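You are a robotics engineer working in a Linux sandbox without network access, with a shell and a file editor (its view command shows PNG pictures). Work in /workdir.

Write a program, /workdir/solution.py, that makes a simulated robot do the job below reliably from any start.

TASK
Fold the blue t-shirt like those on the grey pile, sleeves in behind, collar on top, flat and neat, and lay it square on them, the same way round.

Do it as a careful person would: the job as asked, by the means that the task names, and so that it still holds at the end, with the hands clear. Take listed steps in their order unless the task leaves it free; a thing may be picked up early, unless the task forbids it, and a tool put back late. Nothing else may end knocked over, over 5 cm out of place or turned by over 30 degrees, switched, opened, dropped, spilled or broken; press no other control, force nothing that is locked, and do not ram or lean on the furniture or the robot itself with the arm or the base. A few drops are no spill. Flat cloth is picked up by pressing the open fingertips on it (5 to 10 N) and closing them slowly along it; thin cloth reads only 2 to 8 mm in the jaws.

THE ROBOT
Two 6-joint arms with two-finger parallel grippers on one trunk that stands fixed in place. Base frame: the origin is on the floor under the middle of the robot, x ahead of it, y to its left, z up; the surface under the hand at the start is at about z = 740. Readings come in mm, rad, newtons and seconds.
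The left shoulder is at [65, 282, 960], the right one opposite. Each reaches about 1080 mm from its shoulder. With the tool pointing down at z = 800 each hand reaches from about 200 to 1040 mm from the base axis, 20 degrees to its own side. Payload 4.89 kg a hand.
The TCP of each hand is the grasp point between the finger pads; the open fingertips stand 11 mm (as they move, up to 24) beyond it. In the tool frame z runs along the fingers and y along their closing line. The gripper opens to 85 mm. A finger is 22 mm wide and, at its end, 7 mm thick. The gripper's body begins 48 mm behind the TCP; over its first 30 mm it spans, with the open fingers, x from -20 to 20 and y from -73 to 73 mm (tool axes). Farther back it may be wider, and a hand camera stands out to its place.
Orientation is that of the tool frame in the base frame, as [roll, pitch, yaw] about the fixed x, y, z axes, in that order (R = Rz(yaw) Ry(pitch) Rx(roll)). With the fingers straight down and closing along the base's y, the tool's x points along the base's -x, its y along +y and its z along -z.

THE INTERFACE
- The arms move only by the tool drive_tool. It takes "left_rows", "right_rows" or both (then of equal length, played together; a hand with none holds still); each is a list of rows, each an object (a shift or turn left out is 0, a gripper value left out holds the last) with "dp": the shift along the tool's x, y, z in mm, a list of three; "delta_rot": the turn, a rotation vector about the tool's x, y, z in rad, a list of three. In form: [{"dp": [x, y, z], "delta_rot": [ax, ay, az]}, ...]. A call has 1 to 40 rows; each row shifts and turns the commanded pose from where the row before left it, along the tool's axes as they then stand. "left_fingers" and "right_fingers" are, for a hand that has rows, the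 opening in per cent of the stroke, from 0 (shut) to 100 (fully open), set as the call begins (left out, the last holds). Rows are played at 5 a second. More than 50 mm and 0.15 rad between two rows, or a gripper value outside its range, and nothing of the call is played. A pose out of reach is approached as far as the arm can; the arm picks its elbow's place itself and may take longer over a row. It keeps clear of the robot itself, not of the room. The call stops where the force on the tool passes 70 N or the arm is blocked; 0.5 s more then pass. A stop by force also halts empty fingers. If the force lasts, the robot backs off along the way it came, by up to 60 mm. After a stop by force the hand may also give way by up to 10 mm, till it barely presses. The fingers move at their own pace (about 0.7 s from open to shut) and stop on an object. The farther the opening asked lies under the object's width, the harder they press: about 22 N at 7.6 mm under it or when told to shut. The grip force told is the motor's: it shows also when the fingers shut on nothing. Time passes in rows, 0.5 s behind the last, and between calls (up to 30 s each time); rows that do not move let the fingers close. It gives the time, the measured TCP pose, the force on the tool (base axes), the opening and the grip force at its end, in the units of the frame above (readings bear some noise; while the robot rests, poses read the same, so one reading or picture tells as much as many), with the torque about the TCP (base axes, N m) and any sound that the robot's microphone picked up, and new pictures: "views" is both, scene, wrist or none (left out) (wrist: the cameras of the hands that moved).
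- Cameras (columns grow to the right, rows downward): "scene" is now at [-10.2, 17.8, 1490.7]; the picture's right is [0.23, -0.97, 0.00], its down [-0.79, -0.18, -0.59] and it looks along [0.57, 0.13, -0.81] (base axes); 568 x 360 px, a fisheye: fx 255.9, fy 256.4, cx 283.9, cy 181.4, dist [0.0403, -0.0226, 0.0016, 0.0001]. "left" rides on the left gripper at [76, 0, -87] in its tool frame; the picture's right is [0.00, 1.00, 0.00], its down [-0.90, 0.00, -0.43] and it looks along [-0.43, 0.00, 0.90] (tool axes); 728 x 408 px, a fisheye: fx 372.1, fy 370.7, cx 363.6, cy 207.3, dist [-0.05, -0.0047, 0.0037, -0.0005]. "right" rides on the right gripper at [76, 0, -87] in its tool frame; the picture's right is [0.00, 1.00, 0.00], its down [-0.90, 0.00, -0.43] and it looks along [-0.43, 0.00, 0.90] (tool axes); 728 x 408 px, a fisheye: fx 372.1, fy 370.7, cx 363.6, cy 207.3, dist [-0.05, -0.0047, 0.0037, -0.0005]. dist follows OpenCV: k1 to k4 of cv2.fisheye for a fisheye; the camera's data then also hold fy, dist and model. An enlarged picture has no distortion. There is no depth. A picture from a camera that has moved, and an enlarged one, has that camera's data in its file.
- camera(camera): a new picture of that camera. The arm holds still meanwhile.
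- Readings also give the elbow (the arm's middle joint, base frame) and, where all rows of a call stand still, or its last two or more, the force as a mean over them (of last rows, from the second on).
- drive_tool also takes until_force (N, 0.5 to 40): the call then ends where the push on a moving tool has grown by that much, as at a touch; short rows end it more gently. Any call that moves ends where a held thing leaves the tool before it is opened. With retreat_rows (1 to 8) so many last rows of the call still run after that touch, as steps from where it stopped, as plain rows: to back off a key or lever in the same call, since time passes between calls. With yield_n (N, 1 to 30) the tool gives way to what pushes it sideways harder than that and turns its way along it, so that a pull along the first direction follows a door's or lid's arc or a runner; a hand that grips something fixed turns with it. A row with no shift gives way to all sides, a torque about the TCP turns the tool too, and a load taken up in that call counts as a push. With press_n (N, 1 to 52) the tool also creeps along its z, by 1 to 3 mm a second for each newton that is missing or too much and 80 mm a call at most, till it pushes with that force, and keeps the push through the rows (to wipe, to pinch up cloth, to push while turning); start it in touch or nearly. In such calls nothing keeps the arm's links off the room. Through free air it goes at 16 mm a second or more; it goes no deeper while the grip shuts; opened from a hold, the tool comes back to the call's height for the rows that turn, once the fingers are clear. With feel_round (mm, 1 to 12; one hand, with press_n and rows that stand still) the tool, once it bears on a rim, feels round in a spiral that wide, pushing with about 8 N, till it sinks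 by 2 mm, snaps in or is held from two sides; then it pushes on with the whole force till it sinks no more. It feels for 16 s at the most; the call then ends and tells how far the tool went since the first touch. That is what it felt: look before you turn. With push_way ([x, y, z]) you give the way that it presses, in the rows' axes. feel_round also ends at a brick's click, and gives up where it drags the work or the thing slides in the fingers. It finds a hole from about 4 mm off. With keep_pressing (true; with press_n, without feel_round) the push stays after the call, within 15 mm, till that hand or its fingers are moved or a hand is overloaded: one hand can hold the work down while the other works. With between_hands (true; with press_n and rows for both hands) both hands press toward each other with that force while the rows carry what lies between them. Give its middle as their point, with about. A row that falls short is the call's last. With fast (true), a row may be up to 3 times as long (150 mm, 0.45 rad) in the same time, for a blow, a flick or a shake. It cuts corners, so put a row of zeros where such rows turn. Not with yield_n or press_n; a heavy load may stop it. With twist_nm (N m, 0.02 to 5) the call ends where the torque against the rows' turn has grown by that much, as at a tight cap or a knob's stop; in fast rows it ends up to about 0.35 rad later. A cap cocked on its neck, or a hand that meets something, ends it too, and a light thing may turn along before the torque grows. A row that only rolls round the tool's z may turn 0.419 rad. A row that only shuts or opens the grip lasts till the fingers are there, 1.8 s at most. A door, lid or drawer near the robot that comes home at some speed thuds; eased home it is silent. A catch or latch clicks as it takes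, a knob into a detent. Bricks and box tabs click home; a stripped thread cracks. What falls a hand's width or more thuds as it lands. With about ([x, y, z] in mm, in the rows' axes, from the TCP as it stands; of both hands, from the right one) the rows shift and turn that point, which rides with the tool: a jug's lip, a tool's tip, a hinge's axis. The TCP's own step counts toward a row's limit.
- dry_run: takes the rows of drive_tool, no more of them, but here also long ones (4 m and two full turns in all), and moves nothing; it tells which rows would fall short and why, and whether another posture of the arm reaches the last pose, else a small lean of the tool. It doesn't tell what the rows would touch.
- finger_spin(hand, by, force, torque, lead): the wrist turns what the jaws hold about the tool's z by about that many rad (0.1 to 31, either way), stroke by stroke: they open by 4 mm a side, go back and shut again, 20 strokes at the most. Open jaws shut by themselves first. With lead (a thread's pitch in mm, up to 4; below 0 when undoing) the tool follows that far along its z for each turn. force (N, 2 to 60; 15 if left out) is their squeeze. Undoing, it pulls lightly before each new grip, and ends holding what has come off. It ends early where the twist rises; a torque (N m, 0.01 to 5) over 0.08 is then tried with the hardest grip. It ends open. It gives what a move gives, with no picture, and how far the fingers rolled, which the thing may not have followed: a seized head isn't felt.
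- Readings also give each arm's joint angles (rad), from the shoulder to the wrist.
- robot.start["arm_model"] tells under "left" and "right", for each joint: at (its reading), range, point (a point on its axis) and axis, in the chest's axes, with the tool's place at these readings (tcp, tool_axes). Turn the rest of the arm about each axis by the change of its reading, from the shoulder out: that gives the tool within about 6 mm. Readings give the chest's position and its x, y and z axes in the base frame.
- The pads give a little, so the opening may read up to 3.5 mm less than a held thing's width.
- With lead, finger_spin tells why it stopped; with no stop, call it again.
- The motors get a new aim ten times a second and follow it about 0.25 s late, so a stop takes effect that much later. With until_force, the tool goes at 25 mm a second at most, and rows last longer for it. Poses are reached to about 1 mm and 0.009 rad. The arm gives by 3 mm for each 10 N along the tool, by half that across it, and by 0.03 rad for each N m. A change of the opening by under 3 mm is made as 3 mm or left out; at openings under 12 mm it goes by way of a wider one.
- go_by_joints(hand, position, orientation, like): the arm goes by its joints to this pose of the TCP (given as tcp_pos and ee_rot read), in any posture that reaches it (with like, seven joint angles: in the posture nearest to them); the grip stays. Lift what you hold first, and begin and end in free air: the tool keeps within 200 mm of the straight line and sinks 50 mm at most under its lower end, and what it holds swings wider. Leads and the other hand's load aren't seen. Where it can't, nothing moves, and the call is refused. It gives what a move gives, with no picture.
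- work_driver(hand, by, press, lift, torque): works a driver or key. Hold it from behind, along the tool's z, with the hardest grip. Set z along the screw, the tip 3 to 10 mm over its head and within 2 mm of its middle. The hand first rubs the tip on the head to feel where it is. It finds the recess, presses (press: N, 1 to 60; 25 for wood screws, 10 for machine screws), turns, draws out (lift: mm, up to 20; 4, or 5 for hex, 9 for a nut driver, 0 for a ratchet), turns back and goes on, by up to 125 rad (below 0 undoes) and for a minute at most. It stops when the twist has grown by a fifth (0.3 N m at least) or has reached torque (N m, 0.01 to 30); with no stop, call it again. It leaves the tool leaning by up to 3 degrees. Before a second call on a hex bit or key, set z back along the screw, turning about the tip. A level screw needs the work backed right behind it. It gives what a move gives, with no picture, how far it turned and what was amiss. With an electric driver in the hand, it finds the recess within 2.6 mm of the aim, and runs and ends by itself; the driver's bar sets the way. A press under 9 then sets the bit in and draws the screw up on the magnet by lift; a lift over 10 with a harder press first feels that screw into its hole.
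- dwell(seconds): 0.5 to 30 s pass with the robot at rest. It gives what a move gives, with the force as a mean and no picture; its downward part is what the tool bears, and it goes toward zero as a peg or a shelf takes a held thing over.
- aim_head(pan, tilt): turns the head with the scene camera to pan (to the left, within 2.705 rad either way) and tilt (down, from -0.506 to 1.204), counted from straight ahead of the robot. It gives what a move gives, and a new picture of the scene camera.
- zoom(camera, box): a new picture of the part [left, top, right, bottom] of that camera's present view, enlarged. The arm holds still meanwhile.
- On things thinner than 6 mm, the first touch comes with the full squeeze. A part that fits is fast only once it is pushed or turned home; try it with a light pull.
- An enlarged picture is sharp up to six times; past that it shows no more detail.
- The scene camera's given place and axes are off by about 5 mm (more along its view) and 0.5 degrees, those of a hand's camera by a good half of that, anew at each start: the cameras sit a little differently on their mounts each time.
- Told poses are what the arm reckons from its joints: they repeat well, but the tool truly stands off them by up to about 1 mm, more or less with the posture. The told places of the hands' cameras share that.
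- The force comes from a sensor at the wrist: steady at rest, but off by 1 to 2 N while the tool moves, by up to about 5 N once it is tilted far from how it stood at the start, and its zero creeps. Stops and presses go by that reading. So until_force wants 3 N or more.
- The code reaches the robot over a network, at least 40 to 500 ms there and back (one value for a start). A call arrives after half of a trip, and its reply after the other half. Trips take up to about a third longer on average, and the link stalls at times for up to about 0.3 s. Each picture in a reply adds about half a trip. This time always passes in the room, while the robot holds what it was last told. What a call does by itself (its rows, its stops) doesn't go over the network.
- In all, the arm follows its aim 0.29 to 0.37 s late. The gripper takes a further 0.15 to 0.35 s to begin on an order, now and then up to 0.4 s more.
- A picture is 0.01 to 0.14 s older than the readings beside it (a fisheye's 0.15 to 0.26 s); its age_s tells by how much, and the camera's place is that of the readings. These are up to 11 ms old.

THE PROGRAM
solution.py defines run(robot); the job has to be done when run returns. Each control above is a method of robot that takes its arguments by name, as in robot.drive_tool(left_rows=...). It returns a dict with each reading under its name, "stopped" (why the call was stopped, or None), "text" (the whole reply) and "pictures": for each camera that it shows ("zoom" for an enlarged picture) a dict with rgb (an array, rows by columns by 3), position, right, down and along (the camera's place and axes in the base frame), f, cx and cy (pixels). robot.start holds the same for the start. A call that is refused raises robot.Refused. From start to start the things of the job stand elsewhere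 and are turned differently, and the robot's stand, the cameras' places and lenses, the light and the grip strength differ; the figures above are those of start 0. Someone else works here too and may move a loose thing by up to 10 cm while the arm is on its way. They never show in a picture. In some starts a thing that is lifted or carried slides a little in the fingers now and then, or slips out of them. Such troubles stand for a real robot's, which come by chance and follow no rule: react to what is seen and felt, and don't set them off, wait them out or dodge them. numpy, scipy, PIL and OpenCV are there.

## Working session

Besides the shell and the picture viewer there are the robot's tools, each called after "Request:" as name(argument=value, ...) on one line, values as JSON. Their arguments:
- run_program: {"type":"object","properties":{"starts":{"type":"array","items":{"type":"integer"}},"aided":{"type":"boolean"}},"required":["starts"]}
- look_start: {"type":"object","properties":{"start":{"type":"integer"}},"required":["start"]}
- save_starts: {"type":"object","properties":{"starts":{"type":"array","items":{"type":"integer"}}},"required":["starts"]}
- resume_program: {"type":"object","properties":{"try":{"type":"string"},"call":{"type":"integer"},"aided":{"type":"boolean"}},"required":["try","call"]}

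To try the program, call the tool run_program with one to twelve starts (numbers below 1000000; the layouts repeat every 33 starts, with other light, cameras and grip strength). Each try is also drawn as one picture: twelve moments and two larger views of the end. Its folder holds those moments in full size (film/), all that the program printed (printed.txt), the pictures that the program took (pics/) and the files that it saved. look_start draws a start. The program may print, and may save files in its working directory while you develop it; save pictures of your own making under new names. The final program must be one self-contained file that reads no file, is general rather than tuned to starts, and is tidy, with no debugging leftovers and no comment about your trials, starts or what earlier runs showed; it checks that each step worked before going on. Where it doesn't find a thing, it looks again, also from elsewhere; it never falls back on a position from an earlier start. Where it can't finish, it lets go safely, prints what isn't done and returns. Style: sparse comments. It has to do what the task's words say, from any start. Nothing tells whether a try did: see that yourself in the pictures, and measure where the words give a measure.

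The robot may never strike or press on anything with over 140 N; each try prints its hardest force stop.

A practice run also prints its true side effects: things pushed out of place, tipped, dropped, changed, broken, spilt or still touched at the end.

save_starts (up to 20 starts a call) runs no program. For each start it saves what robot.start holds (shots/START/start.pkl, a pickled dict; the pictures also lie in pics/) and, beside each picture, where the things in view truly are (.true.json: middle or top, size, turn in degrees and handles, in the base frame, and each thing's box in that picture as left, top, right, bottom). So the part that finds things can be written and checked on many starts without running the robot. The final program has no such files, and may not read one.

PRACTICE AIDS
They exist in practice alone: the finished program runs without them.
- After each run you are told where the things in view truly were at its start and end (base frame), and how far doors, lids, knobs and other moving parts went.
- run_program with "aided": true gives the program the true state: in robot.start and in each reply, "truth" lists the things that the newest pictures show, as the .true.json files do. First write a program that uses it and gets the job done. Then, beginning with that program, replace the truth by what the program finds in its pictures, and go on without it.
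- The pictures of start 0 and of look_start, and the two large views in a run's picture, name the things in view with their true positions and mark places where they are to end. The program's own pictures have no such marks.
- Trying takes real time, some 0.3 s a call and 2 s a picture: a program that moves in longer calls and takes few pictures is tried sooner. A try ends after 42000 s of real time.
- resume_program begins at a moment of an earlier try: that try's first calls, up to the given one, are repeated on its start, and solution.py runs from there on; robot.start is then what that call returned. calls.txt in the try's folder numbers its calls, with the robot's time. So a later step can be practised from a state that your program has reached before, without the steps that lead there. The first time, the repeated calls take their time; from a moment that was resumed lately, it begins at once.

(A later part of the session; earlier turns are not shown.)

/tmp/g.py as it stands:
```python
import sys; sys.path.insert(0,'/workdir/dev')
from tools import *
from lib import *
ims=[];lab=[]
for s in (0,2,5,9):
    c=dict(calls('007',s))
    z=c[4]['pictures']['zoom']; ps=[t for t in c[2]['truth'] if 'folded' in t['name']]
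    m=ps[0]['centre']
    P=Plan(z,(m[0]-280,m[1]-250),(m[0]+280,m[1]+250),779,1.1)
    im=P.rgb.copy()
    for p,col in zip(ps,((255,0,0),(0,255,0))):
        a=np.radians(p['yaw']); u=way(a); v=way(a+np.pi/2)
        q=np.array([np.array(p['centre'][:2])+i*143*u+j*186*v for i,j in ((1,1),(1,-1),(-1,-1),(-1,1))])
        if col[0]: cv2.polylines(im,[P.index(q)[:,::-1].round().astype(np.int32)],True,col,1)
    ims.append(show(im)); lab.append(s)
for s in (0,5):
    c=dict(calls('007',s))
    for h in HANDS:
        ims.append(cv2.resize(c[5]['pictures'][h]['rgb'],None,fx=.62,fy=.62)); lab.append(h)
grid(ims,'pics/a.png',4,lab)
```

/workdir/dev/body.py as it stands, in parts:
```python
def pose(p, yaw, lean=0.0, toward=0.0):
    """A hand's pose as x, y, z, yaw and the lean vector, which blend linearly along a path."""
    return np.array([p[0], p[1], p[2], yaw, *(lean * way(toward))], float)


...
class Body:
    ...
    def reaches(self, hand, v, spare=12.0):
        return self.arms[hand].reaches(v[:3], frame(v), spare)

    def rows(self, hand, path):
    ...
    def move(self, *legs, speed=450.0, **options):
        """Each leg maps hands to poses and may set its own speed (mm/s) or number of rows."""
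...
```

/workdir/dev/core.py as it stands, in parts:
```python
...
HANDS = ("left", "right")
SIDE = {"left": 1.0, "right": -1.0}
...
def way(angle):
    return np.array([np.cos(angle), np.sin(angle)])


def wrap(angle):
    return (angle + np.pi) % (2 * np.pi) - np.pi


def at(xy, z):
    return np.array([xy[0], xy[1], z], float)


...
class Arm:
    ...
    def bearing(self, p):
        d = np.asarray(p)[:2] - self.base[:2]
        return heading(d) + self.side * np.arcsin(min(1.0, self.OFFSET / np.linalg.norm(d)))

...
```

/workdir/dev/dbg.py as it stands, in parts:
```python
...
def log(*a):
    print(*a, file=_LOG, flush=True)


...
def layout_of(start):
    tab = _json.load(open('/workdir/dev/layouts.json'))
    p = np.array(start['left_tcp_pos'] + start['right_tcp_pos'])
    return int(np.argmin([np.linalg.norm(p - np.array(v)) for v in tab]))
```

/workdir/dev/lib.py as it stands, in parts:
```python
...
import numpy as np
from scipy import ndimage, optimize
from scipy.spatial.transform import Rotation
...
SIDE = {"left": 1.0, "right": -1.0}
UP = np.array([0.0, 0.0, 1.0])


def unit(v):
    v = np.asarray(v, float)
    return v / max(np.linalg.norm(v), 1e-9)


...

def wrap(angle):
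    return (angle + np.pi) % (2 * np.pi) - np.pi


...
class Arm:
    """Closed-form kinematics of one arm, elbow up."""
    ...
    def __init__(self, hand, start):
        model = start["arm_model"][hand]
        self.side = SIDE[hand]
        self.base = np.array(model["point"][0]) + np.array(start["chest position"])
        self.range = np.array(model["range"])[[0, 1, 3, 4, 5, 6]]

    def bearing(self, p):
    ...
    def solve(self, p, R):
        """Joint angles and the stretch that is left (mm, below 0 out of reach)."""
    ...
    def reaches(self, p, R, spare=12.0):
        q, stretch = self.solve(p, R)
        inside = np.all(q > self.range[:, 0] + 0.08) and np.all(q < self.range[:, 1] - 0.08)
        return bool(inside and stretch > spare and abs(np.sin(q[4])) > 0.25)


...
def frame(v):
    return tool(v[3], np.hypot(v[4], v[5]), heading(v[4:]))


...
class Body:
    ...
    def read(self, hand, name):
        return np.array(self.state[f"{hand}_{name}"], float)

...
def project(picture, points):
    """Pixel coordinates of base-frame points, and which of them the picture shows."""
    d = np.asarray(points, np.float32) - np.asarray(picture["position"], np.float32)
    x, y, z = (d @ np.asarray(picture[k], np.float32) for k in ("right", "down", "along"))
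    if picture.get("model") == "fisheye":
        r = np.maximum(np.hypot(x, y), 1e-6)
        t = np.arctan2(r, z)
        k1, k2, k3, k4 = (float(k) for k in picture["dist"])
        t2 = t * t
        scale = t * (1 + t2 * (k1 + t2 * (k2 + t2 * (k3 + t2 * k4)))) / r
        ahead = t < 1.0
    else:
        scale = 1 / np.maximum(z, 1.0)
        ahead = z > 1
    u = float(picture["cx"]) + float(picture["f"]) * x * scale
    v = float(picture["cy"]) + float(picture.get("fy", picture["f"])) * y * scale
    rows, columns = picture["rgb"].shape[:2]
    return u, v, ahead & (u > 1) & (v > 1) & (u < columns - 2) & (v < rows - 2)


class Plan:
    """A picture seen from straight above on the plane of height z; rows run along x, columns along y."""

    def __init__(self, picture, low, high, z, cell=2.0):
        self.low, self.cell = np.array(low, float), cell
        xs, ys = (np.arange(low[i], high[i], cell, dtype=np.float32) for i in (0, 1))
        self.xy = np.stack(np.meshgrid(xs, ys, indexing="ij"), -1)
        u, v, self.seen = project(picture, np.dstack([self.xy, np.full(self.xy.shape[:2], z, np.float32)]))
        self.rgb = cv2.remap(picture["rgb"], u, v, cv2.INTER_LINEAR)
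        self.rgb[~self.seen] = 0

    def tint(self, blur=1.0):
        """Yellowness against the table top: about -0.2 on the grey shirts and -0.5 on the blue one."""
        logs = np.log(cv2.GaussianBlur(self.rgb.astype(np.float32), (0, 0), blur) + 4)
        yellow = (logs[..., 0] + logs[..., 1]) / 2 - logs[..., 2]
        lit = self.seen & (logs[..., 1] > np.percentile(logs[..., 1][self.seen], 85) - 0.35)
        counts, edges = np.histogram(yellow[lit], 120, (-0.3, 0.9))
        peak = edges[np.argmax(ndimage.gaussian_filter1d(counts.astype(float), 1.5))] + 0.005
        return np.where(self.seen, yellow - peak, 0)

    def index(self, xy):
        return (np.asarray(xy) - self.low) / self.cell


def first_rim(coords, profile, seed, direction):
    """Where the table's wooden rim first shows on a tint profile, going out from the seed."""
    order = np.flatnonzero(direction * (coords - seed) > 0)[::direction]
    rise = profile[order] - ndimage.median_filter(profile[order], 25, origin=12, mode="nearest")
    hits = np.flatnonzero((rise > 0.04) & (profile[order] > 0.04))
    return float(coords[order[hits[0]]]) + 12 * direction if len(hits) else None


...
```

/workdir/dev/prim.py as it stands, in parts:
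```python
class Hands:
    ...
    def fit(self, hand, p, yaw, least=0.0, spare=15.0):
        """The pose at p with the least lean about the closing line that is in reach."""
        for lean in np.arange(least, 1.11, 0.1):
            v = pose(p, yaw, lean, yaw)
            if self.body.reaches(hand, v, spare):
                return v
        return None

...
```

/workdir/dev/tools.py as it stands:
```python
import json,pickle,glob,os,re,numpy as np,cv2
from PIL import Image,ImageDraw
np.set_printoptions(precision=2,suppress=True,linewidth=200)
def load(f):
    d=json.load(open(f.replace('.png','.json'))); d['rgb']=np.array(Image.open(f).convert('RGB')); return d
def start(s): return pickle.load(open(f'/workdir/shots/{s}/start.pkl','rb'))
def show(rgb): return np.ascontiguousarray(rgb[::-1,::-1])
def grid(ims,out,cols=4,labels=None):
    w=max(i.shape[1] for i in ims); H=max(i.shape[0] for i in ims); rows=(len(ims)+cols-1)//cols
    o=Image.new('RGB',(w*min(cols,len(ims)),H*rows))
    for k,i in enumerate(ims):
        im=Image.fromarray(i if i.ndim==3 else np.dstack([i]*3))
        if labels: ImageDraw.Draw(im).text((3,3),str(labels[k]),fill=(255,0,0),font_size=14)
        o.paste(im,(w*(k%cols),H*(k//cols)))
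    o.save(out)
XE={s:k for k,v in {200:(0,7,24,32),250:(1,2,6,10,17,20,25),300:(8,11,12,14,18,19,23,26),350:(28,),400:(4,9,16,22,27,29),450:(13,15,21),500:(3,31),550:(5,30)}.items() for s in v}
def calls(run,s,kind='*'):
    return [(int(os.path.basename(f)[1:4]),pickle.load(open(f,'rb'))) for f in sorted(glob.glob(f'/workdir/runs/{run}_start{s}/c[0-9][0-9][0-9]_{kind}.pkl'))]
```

View /workdir/pics/a.png

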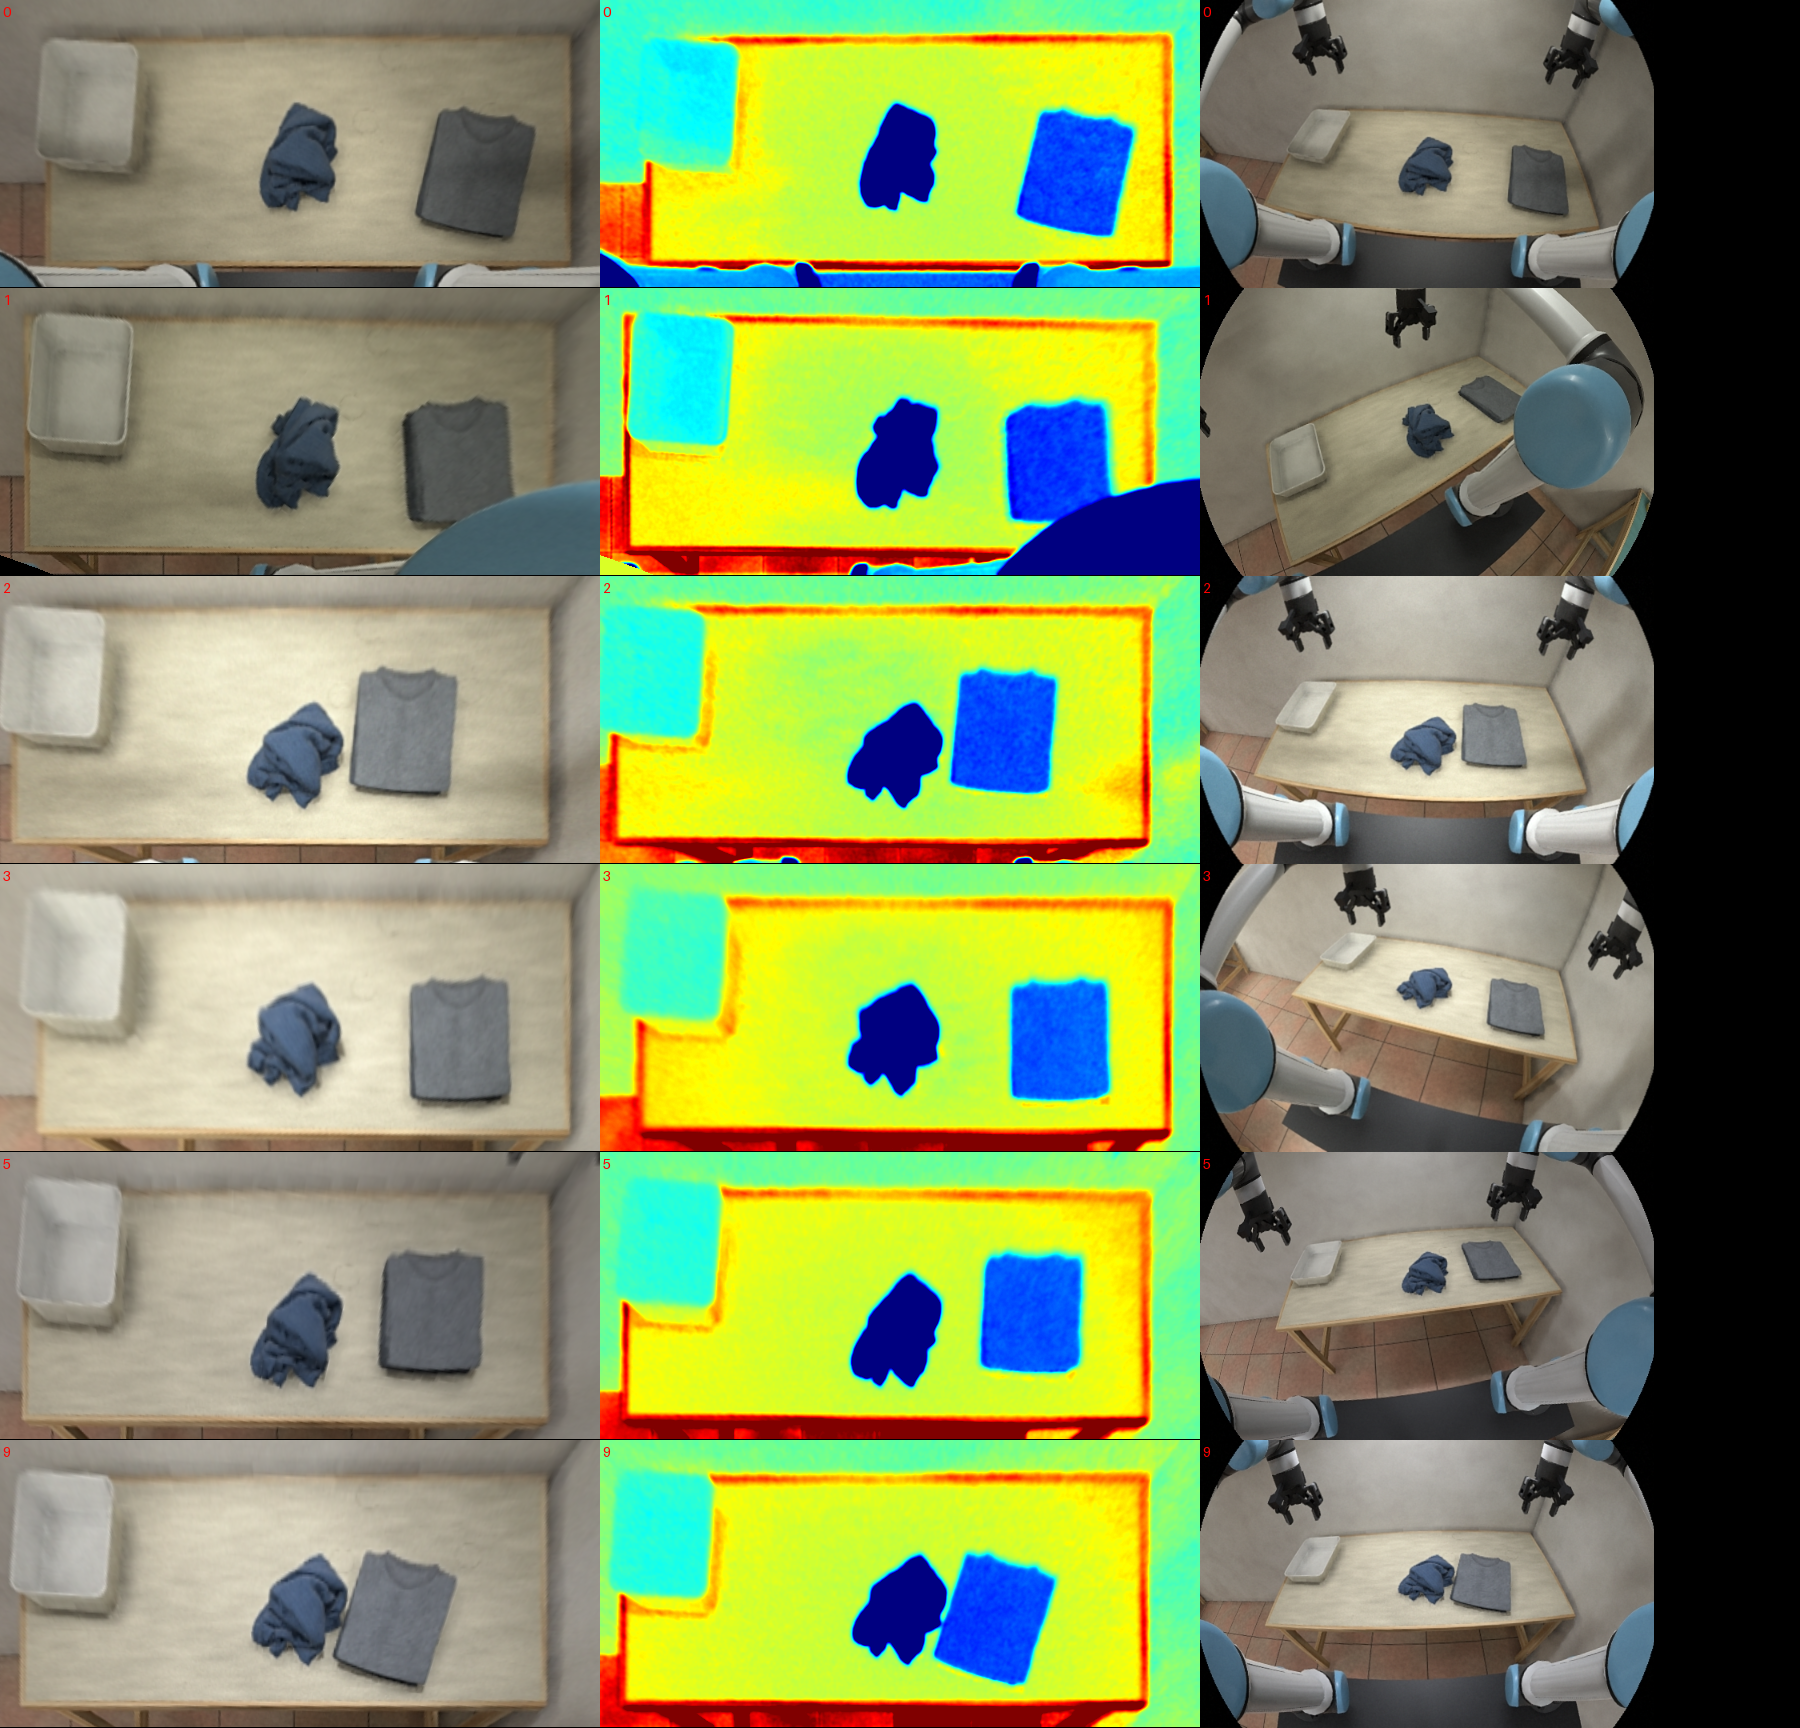

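```bash
cd /workdir; rm -f pics/a.png; sed -i "s/ps=\[t for t in c\[2\]\['truth'\] if 'folded' in t\['name'\]\]/ps=max(([t for t in (v['truth'] or []) if 'folded' in t['name']] for v in c.values()),key=len); print(s,{k:[t['name'][:4] for t in v['truth'] or []] for k,v in c.items()})/" /tmp/g.py; python3 /tmp/g.py
```

```text
0 {2: ['blue'], 3: ['blue'], 4: ['blue'], 5: ['blue', 'fold', 'fold']}
2 {2: ['blue'], 3: ['blue'], 4: ['blue'], 5: ['blue', 'fold', 'fold']}
5 {2: ['blue'], 3: ['blue'], 4: ['blue'], 5: ['blue', 'fold', 'fold']}
9 {2: ['blue'], 3: ['blue'], 4: ['blue'], 5: ['blue', 'fold', 'fold']}
```

View /workdir/pics/a.png

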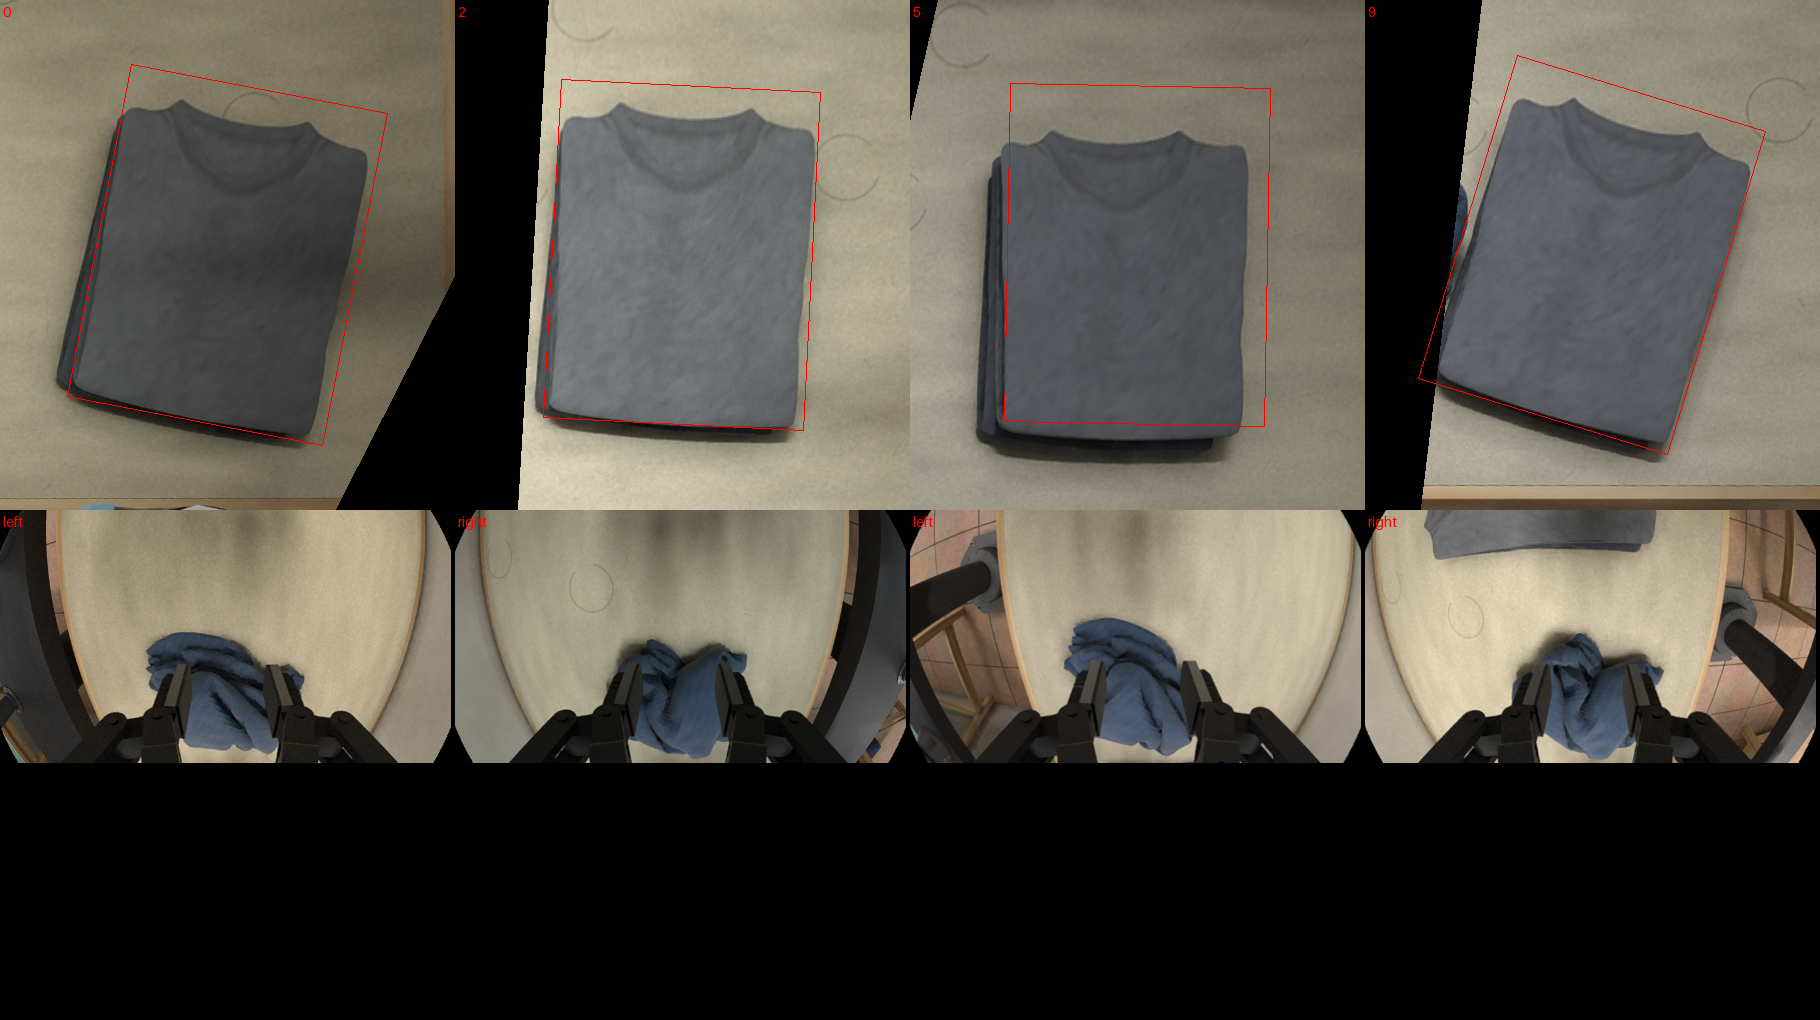

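```bash
cd /workdir/dev; cat > e5.py <<'E'


def run(robot):
    H = Hands(robot); b = H.body; s = layout_of(robot.start); rng = np.random.default_rng(s)
    b.move({h: pose([520, 250 * SIDE[h], 1100], 0.0) for h in HANDS}, speed=600, left_fingers=10, right_fingers=10)
    out = []; t0 = _time.time()
    while _time.time() - t0 < 150 and len(out) < 500:
        if s % 2 == 0:
            h = HANDS[len(out) % 2]
            p = np.array([rng.uniform(200, 480), SIDE[h] * rng.uniform(-150, 650), rng.choice([rng.uniform(765, 900), rng.uniform(765, 1500)])])
            own = b.arms[h].bearing(p)
            goal = {h: pose(p, own + rng.uniform(-2, 2), max(0, rng.uniform(-0.5, 0.7)), own + rng.choice([0, 0, np.pi, 1.57, -1.57]))}
        else:
            c = np.array([rng.uniform(420, 800), rng.uniform(-250, 250), rng.uniform(770, 1200)]); a = rng.uniform(-0.2, np.pi + 0.2); w = rng.uniform(170, 300)
            goal = {}
            for h in HANDS:
                p = c + at(SIDE[h] * w / 2 * way(a), 0); own = b.arms[h].bearing(p)
                goal[h] = pose(p, own + wrap(2 * (a + np.pi / 2 + np.pi / 2 - own)) / 2 * 0 + wrap(2 * (a - own)) / 2, max(0, rng.uniform(-0.5, 0.5)), own)
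        if not all(b.reaches(h, v) for h, v in goal.items()): continue
        try:
            r = robot.dry_run(**{h + '_rows': b.rows(h, [v]) for h, v in goal.items()})
        except robot.Refused as e:
            out.append((goal, 'REFUSED ' + str(e))); continue
        out.append((goal, r['text']))
    _pickle.dump(out, open('dry.pkl', 'wb'))
E
cat core.py body.py vis.py prim.py dbg.py e5.py > ../solution.py
```

```text
(no output)
```

Request:
run_program(starts=[30,5])

```text
start 30: the program ran to its end; ended at 95 s after 501 calls; force stops 0; side effects: none; picture: runs/008_start30/film.png
truly, at the start (base frame, mm): blue work t-shirt middle [787.0, 198.0, 779.0], its own corners (two of the hem, then the upper outer ends) [[688.0, 286.0, 742.0], [751.0, 233.0, 742.0], [749.0, 140.0, 741.0], [759.0, 341.0, 741.0]], the middle of its top edge [895.0, 143.0, 742.0], 14% lying open; folded work t-shirt middle [853.0, -223.0, 769.0], turned -100.0 degrees; folded work t-shirt middle [869.0, -222.0, 749.0], turned -102.0 degrees
truly, at the end (base frame, mm): blue work t-shirt middle [787.0, 198.0, 779.0], its own corners (two of the hem, then the upper outer ends) [[688.0, 286.0, 742.0], [751.0, 233.0, 742.0], [749.0, 140.0, 741.0], [759.0, 341.0, 741.0]], the middle of its top edge [895.0, 143.0, 742.0], 14% lying open

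start 5: the program ran to its end; ended at 140 s after 501 calls; force stops 0; side effects: none; picture: runs/008_start5/film.png
truly, at the start (base frame, mm): blue work t-shirt middle [774.0, -151.0, 779.0], its own corners (two of the hem, then the upper outer ends) [[652.0, -100.0, 742.0], [729.0, -129.0, 742.0], [757.0, -219.0, 741.0], [702.0, -25.0, 741.0]], the middle of its top edge [894.0, -169.0, 742.0], 14% lying open
truly, at the end (base frame, mm): blue work t-shirt middle [774.0, -151.0, 779.0], its own corners (two of the hem, then the upper outer ends) [[652.0, -100.0, 742.0], [729.0, -129.0, 742.0], [757.0, -219.0, 741.0], [702.0, -25.0, 741.0]], the middle of its top edge [894.0, -169.0, 742.0], 14% lying open
```

```bash
cd /workdir; cat > /tmp/g.py <<'E'
import sys; sys.path.insert(0,'/workdir/dev')
from tools import *
from lib import *
import collections
for s in (30,5):
    D=pickle.load(open(f'runs/008_start{s}/dry.pkl','rb'))
    C=collections.Counter(re.sub(r'-?[\d.]+','#',t)[:330] for g,t in D)
    for k,v in C.most_common(7): print(v,repr(k))
    print()
E
python3 /tmp/g.py
```

```text
486 'every row is in reach'
5 "right hand would fall short: row # (row #: the arm would meet the robot's body; short by # mm and # rad; no clear posture reaches the last pose from here; it does with the tool turned by [#, #, #] rad about the base axes)"
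4 "left hand would fall short: row # (row #: the arm would meet the robot's body; short by # mm and # rad; no clear posture reaches the last pose from here; it does with the tool turned by [#, #, #] rad about the base axes)"
2 'left hand would fall short: row # (row #: the arm would meet the other arm; short by # mm and # rad; no clear posture reaches the last pose from here; it does with the tool turned by [#, #, #] rad about the base axes)'
1 "left hand would fall short: row # (row #: the arm would meet the robot's body; short by # mm and # rad; another posture of the arm reaches the last pose)"
1 "right hand would fall short: row # (row #: the arm would meet the robot's body; short by # mm and # rad; another posture of the arm reaches the last pose)"
1 'left hand would fall short: row # (row #: joint # at its end (# is at the shoulder); short by # mm and # rad; another posture of the arm reaches the last pose)'

486 'every row is in reach'
6 'right hand would fall short: row # (row #: the arm would meet the other arm; short by # mm and # rad; another posture of the arm reaches the last pose)'
4 'left hand would fall short: row # (row #: the arm would meet the other arm; short by # mm and # rad; another posture of the arm reaches the last pose)\nright hand would fall short: row # (row #: the arm would meet the other arm; short by # mm and # rad; another posture of the arm reaches the last pose)'
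3 'left hand would fall short: row # (row #: the arm would meet the other arm; short by # mm and # rad; another posture of the arm reaches the last pose)'
1 'left hand would fall short: row # (row #: the arm would meet the other arm; short by # mm and # rad; another posture of the arm reaches the last pose)\nright hand would fall short: row # (row #: the arm would meet the other arm; short by # mm and # rad; no clear posture reaches the last pose from here; it does with the tool turne'
```

```bash
cd /workdir/dev; python3 - <<'E'
s=open('core.py').read()
s+='''

    def balls(self, p, R):
        """Centres and radii of balls that cover the arm from the upper arm to the gripper's body."""
        q, _ = self.solve(p, R)
        psi = -self.side * q[0]
        e, inward = at(way(psi), 0), -self.side * at(way(psi + np.pi / 2), 0)
        elbow = self.base + self.UPPER * (np.sin(q[1]) * e + np.cos(q[1]) * UP)
        wrist = p - self.HAND * R[:, 2]
        a = unit(np.cross(R[:, 2], -self.side * inward))
        knuckle = wrist - self.WRIST * a
        fore = knuckle - self.OFFSET * inward
        links = [(self.base + 138 * inward, elbow + 138 * inward, 48), (elbow - 10 * inward, elbow + 160 * inward, 66),
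                 (elbow, fore, 44), (fore - 20 * inward, knuckle, 46), (knuckle - 25 * a, wrist, 46),
                 (wrist - 25 * R[:, 2], p - 125 * R[:, 2], 46), (p + R @ [0, -20, -85], p + R @ [0, 20, -85], 42),
                 (p + R @ [76, -8, -105], p + R @ [76, 8, -105], 32), (p + R @ [0, -36, -36], p + R @ [0, 36, -36], 19)]
        steps = [np.linspace(a, b, 2 + int(np.linalg.norm(b - a) / 45)) for a, b, _ in links]
        return np.vstack(steps), np.concatenate([np.full(len(s), link[2]) for s, link in zip(steps, links)])
'''
open('core.py','w').write(s)
E
cat core.py body.py vis.py > lib.py; cd ..; cat > /tmp/g.py <<'E'
import sys; sys.path.insert(0,'/workdir/dev')
from tools import *
from lib import *
st=start(0); A={h:Arm(h,st) for h in HANDS}
D=pickle.load(open(f'runs/008_start30/dry.pkl','rb'))
R=[]
for g,t in D:
    (h,v),=g.items()
    c,r=A[h].balls(v[:3],frame(v)); q,_=A[h].solve(v[:3],frame(v))
    low=c[-22:]; rl=r[-22:]
    plat=np.min(np.hypot(np.maximum(low[:,0]-200,0),np.maximum(low[:,2]-800,0))-rl)
    up=np.min(np.linalg.norm(low[:,None]-c[None,:11],axis=2)-rl[:,None]-48)
    R.append(('in reach' not in t,v[0],abs(v[1]),v[2],q[1],q[2],q[3],plat,up,np.min(c[:,0]-r),np.hypot(v[4],v[5]),'other arm' in t))
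R=np.array(R); print('bad  x y z shoulder elbow w1 plat up minx lean other'); print(R[R[:,0]>0])
ok=R[R[:,0]==0]; print(np.percentile(ok,[0,1,5,95,99,100],axis=0))
D=pickle.load(open(f'runs/008_start5/dry.pkl','rb')); R=[]
for g,t in D:
    (c,r),(c2,r2)=[A[h].balls(g[h][:3],frame(g[h])) for h in HANDS]
    R.append(('in reach' not in t,np.min(np.linalg.norm(c[:,None]-c2[None],axis=2)-r[:,None]-r2[None])))
R=np.array(R); print(np.sort(R[R[:,0]>0,1]).round(), np.sort(R[R[:,0]==0,1]).round()[:40])
E
python3 /tmp/g.py
```

```text
bad  x y z shoulder elbow w1 plat up minx lean other
[[   1.    203.94  487.87 1066.97   -1.39    2.36    1.33  278.94   84.26  -65.1     0.36    0.  ]
 [   1.    271.83  469.64  894.83   -1.05    2.7     1.48  104.12  -33.06  -72.87    0.33    0.  ]
 [   1.    219.64  268.76  864.56   -0.71    2.74    2.04   83.12   18.88 -296.77    0.      0.  ]
 [   1.    203.34  383.59  960.44   -1.29    2.54    1.24  177.44  -21.46 -272.54    0.      0.  ]
 [   1.    227.34  306.17 1092.78   -1.04    2.17    0.54  300.26   45.65 -122.97    0.64    0.  ]
 [   1.    230.2   392.07  849.84   -0.71    2.74    1.76   68.63   17.97 -220.74    0.26    0.  ]
 [   1.    211.17  289.35  888.04   -0.95    2.72    1.77  104.76   30.35 -350.36    0.04    0.  ]
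 [   1.    459.03  117.05 1010.92    0.62    1.03    1.33  324.18  274.01  -80.04    0.33    1.  ]
 [   1.    247.92  636.78 1310.19   -0.28    1.32    0.78  519.53  264.8   -42.72    0.25    0.  ]
 [   1.    224.36  328.59  856.67   -0.72    2.73    1.84   75.68   -0.69 -276.78    0.17    0.  ]
 [   1.    408.55   95.87 1010.44    0.7     0.91    1.    293.83  277.45  -83.04    0.62    1.  ]
 [   1.    398.57  586.86  816.02    0.27    2.78    3.55  107.15   26.04   62.95    0.51    0.  ]
 [   1.    256.58  459.51  884.06   -0.95    2.73    1.78  101.25    9.57 -196.96    0.05    0.  ]
 [   1.    242.97  293.19  847.93   -0.64    2.78    2.14   65.34   26.25 -258.32    0.      0.  ]]
[[   0.    203.03    0.02  765.14   -1.06    0.36    0.24  -10.95   21.62 -401.49    0.      0.  ]
 [   0.    207.41    6.97  768.35   -0.88    0.54    0.53    7.94   30.62 -318.21    0.      0.  ]
 [   0.    226.07   17.26  776.38   -0.69    0.9     0.77   41.6    48.95 -233.28    0.      0.  ]
 [   0.    466.58  616.22 1381.92    0.53    2.71    3.05  616.95  276.4    40.84    0.63    0.  ]
 [   0.    478.96  643.1  1467.68    0.67    2.76    3.55  692.84  278.69   72.82    0.69    0.  ]
 [   0.    479.78  649.72 1496.78    0.78    2.78    4.13  715.44  281.4    89.63    0.7     0.  ]]
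[-57. -42. -39. -34. -28. -25. -23. -21. -20. -18. -17. -12.  -9.  -2.] [-22.  -7.  -5.  -5.  -5.  -4.  -4.  -2.  -2.  -2.   1.   1.   3.   4.   7.   8.   8.   9.  11.  13.  15.  15.  16.  16.  16.  17.  18.  18.  19.  19.  19.  19.  19.  19.  20.  20.  21.  21.  21.
  22.]
```

```bash
cd /workdir/dev; python3 - <<'E'
s=open('core.py').read()
s=s.replace('''UP = np.array([0.0, 0.0, 1.0])
''','''UP = np.array([0.0, 0.0, 1.0])
TABLE, PILE_TOP, TUB_TOP = 740.0, 779.0, 815.0
''')
s=s.replace('''def wrap(angle):''','''def across(v):
    return np.array([-v[1], v[0]])


def spun(points, angle):
    return np.asarray(points) @ np.array([way(angle), across(way(angle))])


def wrap(angle):''')
s=s.replace('''        self.range = np.array(model["range"])[[0, 1, 3, 4, 5, 6]]
''','''        self.range = np.array(model["range"])[[0, 1, 3, 4, 5, 6]] + [0.08, -0.08]
        # Folded any tighter, the arm meets its own base.
        self.range[1, 0], self.range[2, 1] = -0.75, 2.68
''')
s=s.replace("np.all(q > self.range[:, 0] + 0.08) and np.all(q < self.range[:, 1] - 0.08)","np.all(q > self.range[:, 0]) and np.all(q < self.range[:, 1])")
s=s.replace("links = [(self.base + 138 * inward, elbow + 138 * inward, 48), (elbow","links = [(self.base, self.base + 160 * inward, 70), (self.base + 138 * inward, elbow + 138 * inward, 48),\n                 (elbow")
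open('core.py','w').write(s)
E
cat > vis.py <<'E'


def project(picture, points):
    """Pixel coordinates of base-frame points, and which of them the picture shows."""
    d = np.asarray(points, np.float32) - np.asarray(picture["position"], np.float32)
    x, y, z = (d @ np.asarray(picture[k], np.float32) for k in ("right", "down", "along"))
    if picture.get("model") == "fisheye":
        r = np.maximum(np.hypot(x, y), 1e-6)
        t = np.arctan2(r, z)
        k1, k2, k3, k4 = (float(k) for k in picture["dist"])
        t2 = t * t
        scale = t * (1 + t2 * (k1 + t2 * (k2 + t2 * (k3 + t2 * k4)))) / r
        ahead = t < 1.0
    else:
        scale = 1 / np.maximum(z, 1.0)
        ahead = z > 1
    u = float(picture["cx"]) + float(picture["f"]) * x * scale
    v = float(picture["cy"]) + float(picture.get("fy", picture["f"])) * y * scale
    rows, columns = picture["rgb"].shape[:2]
    return u, v, ahead & (u > 1) & (v > 1) & (u < columns - 2) & (v < rows - 2)


def disc(radius):
    size = 2 * max(1, int(round(radius))) + 1
    return cv2.getStructuringElement(cv2.MORPH_ELLIPSE, (size, size))


class Plan:
    """A picture seen from straight above on the plane of height z; rows run along x, columns along y."""

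    def __init__(self, picture, low, high, z, cell=2.0, balls=None):
        self.low, self.cell = np.array(low, float), cell
        xs, ys = (np.arange(low[i], high[i], cell, dtype=np.float32) for i in (0, 1))
        self.xy = np.stack(np.meshgrid(xs, ys, indexing="ij"), -1)
        points = np.dstack([self.xy, np.full(self.xy.shape[:2], z, np.float32)])
        u, v, self.seen = project(picture, points)
        if balls is not None:
            rays = points[::4, ::4] - np.asarray(picture["position"], np.float32)
            rays /= np.linalg.norm(rays, axis=2, keepdims=True)
            to = (balls[0] - picture["position"]).astype(np.float32)
            touch = np.sqrt(np.maximum((to**2).sum(1) - (balls[1] + 8)**2, 0))
            hidden = (rays @ to.T > touch).any(2)
            self.seen &= ~hidden.repeat(4, 0).repeat(4, 1)[:len(xs), :len(ys)]
        self.rgb = cv2.remap(picture["rgb"], u, v, cv2.INTER_LINEAR)
        logs = np.log(cv2.GaussianBlur(self.rgb.astype(np.float32), (0, 0), 1.0) + 4)
        yellow = (logs[..., 0] + logs[..., 1]) / 2 - logs[..., 2]
        self.light = logs[..., 1] - (np.percentile(logs[..., 1][self.seen], 88) if self.seen.any() else 0)
        counts, edges = np.histogram(yellow[self.seen & (self.light > -0.35)], 120, (-0.3, 0.9))
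        # Yellowness against the table top: about -0.2 on the grey shirts and -0.5 on the blue one.
        self.tint = np.where(self.seen, yellow - edges[np.argmax(ndimage.gaussian_filter1d(counts * 1.0, 1.5))], 0)

    def index(self, xy):
        return (np.asarray(xy) - self.low) / self.cell

    def read(self, layer, xy):
        index = np.moveaxis(self.index(xy), -1, 0)
        values = ndimage.map_coordinates(layer, index.reshape(2, -1), order=1, mode="nearest", output=float)
        return values.reshape(index.shape[1:])

    def patch(self, mask, thin, least):
        """The largest connected part of the mask, without threads and holes, if it has the least area."""
        labels, count = ndimage.label(cv2.morphologyEx(mask.astype(np.uint8), cv2.MORPH_OPEN, disc(thin / self.cell)))
        sizes = np.bincount(labels.ravel())[1:]
        if not count or sizes.max() * self.cell**2 < least:
            return None
        return ndimage.binary_fill_holes(labels == 1 + np.argmax(sizes))

    def blue(self, least=8000):
        mask = self.patch((self.tint < -0.31) & (self.light < -0.3), 3, least)
        return None if mask is None else Shape(self, mask)

    def grey(self):
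        mask = self.patch((self.tint < -0.1) & (self.tint > -0.31) & (self.light < -0.3), 9, 15000)
        return None if mask is None else Shape(self, mask)

    def distance(self, mask):
        """Signed distance from the mask."""
        out, inside = (cv2.distanceTransform(m.astype(np.uint8), cv2.DIST_L2, 5) for m in (~mask, mask))
        return np.minimum(out - inside, 1000) * self.cell


def resampled(polygon, step):
    """Points and outward normals at even steps round a polygon."""
    ring = np.vstack([polygon, polygon[:1]])
    if np.sum(ring[:-1, 0] * ring[1:, 1] - ring[1:, 0] * ring[:-1, 1]) < 0:
        ring = ring[::-1]
    run = np.r_[0, np.cumsum(np.linalg.norm(np.diff(ring, axis=0), axis=1))]
    points = np.stack([np.interp(np.arange(0, run[-1], step), run, ring[:, i]) for i in (0, 1)], 1)
    tangents = np.roll(points, -2, 0) - np.roll(points, 2, 0)
    return points, tangents[:, ::-1] * [1, -1] / np.maximum(np.linalg.norm(tangents, axis=1, keepdims=True), 1e-6)


class Shape:
    """A silhouette on a plan, with those parts of its outline that are real edges."""

    STEP = 4.0

    def __init__(self, plan, mask):
        self.plan, self.mask = plan, mask
        self.inside = plan.xy[mask]
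        self.area, self.centre = mask.sum() * plan.cell**2, self.inside.mean(0)
        ring = max(cv2.findContours(mask.astype(np.uint8), cv2.RETR_EXTERNAL, cv2.CHAIN_APPROX_NONE)[0], key=len)
        ring = ndimage.gaussian_filter1d(ring[:, 0, ::-1] * plan.cell + plan.low, 1.2, axis=0, mode="wrap")
        points, normals = resampled(ring, self.STEP)
        real = plan.read(np.pad(plan.seen[2:-2, 2:-2], 2).astype(np.float32), points + 6 * normals) > 0.99
        self.points, self.normals = (points + (plan.cell / 2 + 1) * normals)[real], normals[real]

    def sharpness(self, points, radius=50):
        kernel = disc(radius / self.plan.cell).astype(np.float32)
        return 1 - 2 * self.plan.read(cv2.filter2D(self.mask.astype(np.float32), -1, kernel / kernel.sum()), points)

    def inward(self, tip, radius=50):
        return unit(self.inside[np.linalg.norm(self.inside - tip, axis=1) < radius].mean(0) - tip)

    def edge(self, xy, direction, within=45):
        """How far beyond xy the edge that faces the direction lies; nan where there is none."""
        d = self.points - xy
        near = (np.abs(d @ across(direction)) < 9) & (np.abs(d @ direction) < within) & (self.normals @ direction > 0.3)
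        return float(np.median(d[near] @ direction)) if near.any() else np.nan


def votes(model, normals, shape, angle, cell=8.0):
    """The shift at which most of the turned model lies on the outline, and its count."""
    i, j = np.nonzero(spun(normals, angle) @ shape.normals[::2].T > 0.97)
    if not len(i):
        return 0.0, np.zeros(2)
    shifts = shape.points[::2][j] - spun(model, angle)[i]
    low = shifts.min(0)
    bins = ((shifts - low) / cell).astype(int)
    size = bins.max(0) + 1
    counts = np.bincount(bins[:, 0] * size[1] + bins[:, 1], minlength=size.prod()).reshape(size).astype(np.float32)
    counts = cv2.GaussianBlur(counts, (0, 0), 0.9, borderType=cv2.BORDER_CONSTANT)
    return float(counts.max()), low + (np.array(np.unravel_index(counts.argmax(), counts.shape)) + 0.5) * cell


def settle(model, normals, shape, shift, angle, turning=True):
    """Draws the model onto the outline; gives its shift, its angle and each point's distance from it."""
    tree = spatial.cKDTree(np.hstack([shape.points, 25 * shape.normals]))
    for scale in (16, 12, 9, 7, 5, 5, 5):
        p, n = spun(model, angle), spun(normals, angle)
        gap, j = tree.query(np.hstack([p + shift, 25 * n]))
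        weight = 1 / (1 + (gap / scale)**2)**2
        rows = np.c_[n, turning * (p[:, 0] * n[:, 1] - p[:, 1] * n[:, 0]) / 300]
        miss = np.sum((shape.points[j] - p - shift) * n, axis=1)
        step = np.linalg.solve(rows.T * weight @ rows + np.eye(3), rows.T @ (weight * miss))
        shift, angle = shift + step[:2], angle + step[2] / 300
    return shift, angle, tree.query(np.hstack([spun(model, angle) + shift, 25 * spun(normals, angle)]))[0]


def first_rim(coords, profile, seed, direction):
    """Where the table's wooden rim first shows on a tint profile, going out from the seed."""
    order = np.flatnonzero(direction * (coords - seed) > 0)[::direction]
    rise = profile[order] - ndimage.median_filter(profile[order], 25, origin=12, mode="nearest")
    hits = np.flatnonzero((rise > 0.04) & (profile[order] > 0.04))
    return float(coords[order[hits[0]]]) + 12 * direction if len(hits) else None


def table_edges(plan, seed):
    xs, ys = plan.xy[:, 0, 0], plan.xy[0, :, 1]
    band = np.percentile(plan.tint[:, np.abs(ys - seed[1]) < 400], 70, axis=1)
    return first_rim(xs, band, seed[0], -1), first_rim(xs, band, seed[0], 1)


class Folded:
    """A folded shirt's middle, the direction of its collar end, its width and its length."""

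    def __init__(self, shape):
        turns = np.exp(4j * np.arctan2(shape.normals[:, 1], shape.normals[:, 0]))
        mean = turns.mean()
        for _ in range(2):
            mean = turns[np.abs(np.angle(turns / mean)) < 0.9].mean()
        axes = [way(np.angle(mean) / 4 + k * np.pi / 2) for k in range(4)]
        ends = [self.extent(shape, a) for a in axes]
        centre = axes[0] * (ends[0] - ends[2]) / 2 + axes[1] * (ends[1] - ends[3]) / 2
        first = int(ends[1] + ends[3] > ends[0] + ends[2])
        necks = {k: self.neck(shape, centre, axes[k]) for k in (first, first + 2)}
        k = max(necks, key=necks.get)
        self.collar, self.notch, self.shape = axes[k], necks[k], shape
        self.width = ends[k - 1] + ends[k - 3]
        # The neck points stand out beyond the rest of the collar end.
        top, bottom = ends[k] + 17, -ends[k - 2]
        self.length = top - bottom
        self.centre = centre + self.collar * ((top + bottom) / 2 - centre @ self.collar)

    @staticmethod
    def extent(shape, axis):
        facing = shape.normals @ axis > 0.8
        return float(np.median(shape.points[facing] @ axis)) if facing.any() else float(np.max(shape.points @ axis))

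    @staticmethod
    def neck(shape, centre, axis):
        along, aside = (shape.points - centre) @ axis, np.abs((shape.points - centre) @ across(axis))
        middle, points, shoulders = (along[(aside >= a) & (aside < b)].max(initial=0) for a, b in ((0, 25), (55, 95), (115, 135)))
        return points - (middle + shoulders) / 2

    def at(self, aside, along):
        return self.centre + np.multiply.outer(along, self.collar) + np.multiply.outer(aside, across(self.collar))


# Half of the flat shirt's outline: down from the neck points, and aside from its middle.
HALF = np.array([[24, 0], [22, 25], [15, 52], [0, 75], [22, 100], [58, 205], [159, 370], [298, 298], [281, 252], [690, 245], [690, 0]], float)
OUTLINE = np.vstack([HALF, HALF[-2:0:-1] * [1, -1]])
LENGTH = HALF[-1, 0]


class Pattern:
    """The flat shirt's outline, laid on a silhouette where it fits best."""

    MODEL, NORMALS = resampled(OUTLINE, 6.0)

    def __init__(self, shape, guess=None):
        self.shape = shape
        if guess is None:
            angles = np.radians(np.arange(0, 360, 3))
            found = [votes(self.MODEL[::2], self.NORMALS[::2], shape, a) for a in angles]
            counts = np.array([f[0] for f in found])
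            peaks = np.flatnonzero(counts == ndimage.maximum_filter1d(counts, 5, mode="wrap"))
            guesses = [(found[k][1], angles[k]) for k in peaks[np.argsort(-counts[peaks])][:6]]
        else:
            guesses = [(guess.origin, guess.angle)]
        fits = [settle(self.MODEL, self.NORMALS, shape, *g) for g in guesses]
        self.origin, self.angle, self.gaps = max(fits, key=self.merit)
        self.down = way(self.angle)

    def merit(self, fit):
        sample = spun(self.shape.inside[::len(self.shape.inside) // 300 + 1] - fit[0], -fit[1])
        outside = np.mean([cv2.pointPolygonTest(OUTLINE.astype(np.float32), tuple(map(float, p)), True) < -15 for p in sample])
        return np.mean(fit[2] < 11) - outside

    def at(self, down, aside):
        return self.origin + spun(np.stack(np.broadcast_arrays(down, aside), -1), self.angle)

    def share(self, down=(-9, 999), aside=(-999, 999), within=12):
        """How much of that part of the outline shows in the silhouette."""
        d, a = self.MODEL.T
        return float(np.mean(self.gaps[(d > down[0]) & (d < down[1]) & (a > min(aside)) & (a < max(aside))] < within))
E
sed -i 's/from scipy import ndimage, optimize/from scipy import ndimage, spatial/' core.py; cat core.py body.py vis.py > lib.py; cd ..; cat > /tmp/g.py <<'E'
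import sys,time; sys.path.insert(0,'/workdir/dev')
from tools import *
from lib import *
ims=[];lab=[]
for s,n in ((6,22),(12,21),(19,22),(14,22),(18,22),(11,22),(20,33),(10,23),(7,23),(0,23),(6,11),(8,22)):
    z=load(f'runs/006_start{s}/pics/{n:03d}_zoom.png'); t=time.time()
    P=Plan(z,(XE[s]+5,-450),(XE[s]+720,600),743); S=P.blue(); F=Pattern(S)
    im=P.rgb.copy()
    for p in S.points: im[tuple(np.clip(P.index(p).round().astype(int),0,np.array(im.shape[:2])-1))]=(255,255,0)
    for p,g in zip(F.at(*F.MODEL.T),F.gaps): cv2.circle(im,tuple(P.index(p)[::-1].round().astype(int).tolist()),1,(0,255,0) if g<11 else (255,0,0),-1)
    ims.append(show(im)); lab.append(f'{s} {F.share():.2f} {F.merit((F.origin,F.angle,F.gaps)):.2f} {time.time()-t:.1f}s tint {np.percentile(P.tint[S.mask],[5,50,95])}')
grid(ims,'pics/a.png',4,lab)
E
rm -f pics/a.png; python3 /tmp/g.py
```

```text
(no output)
```

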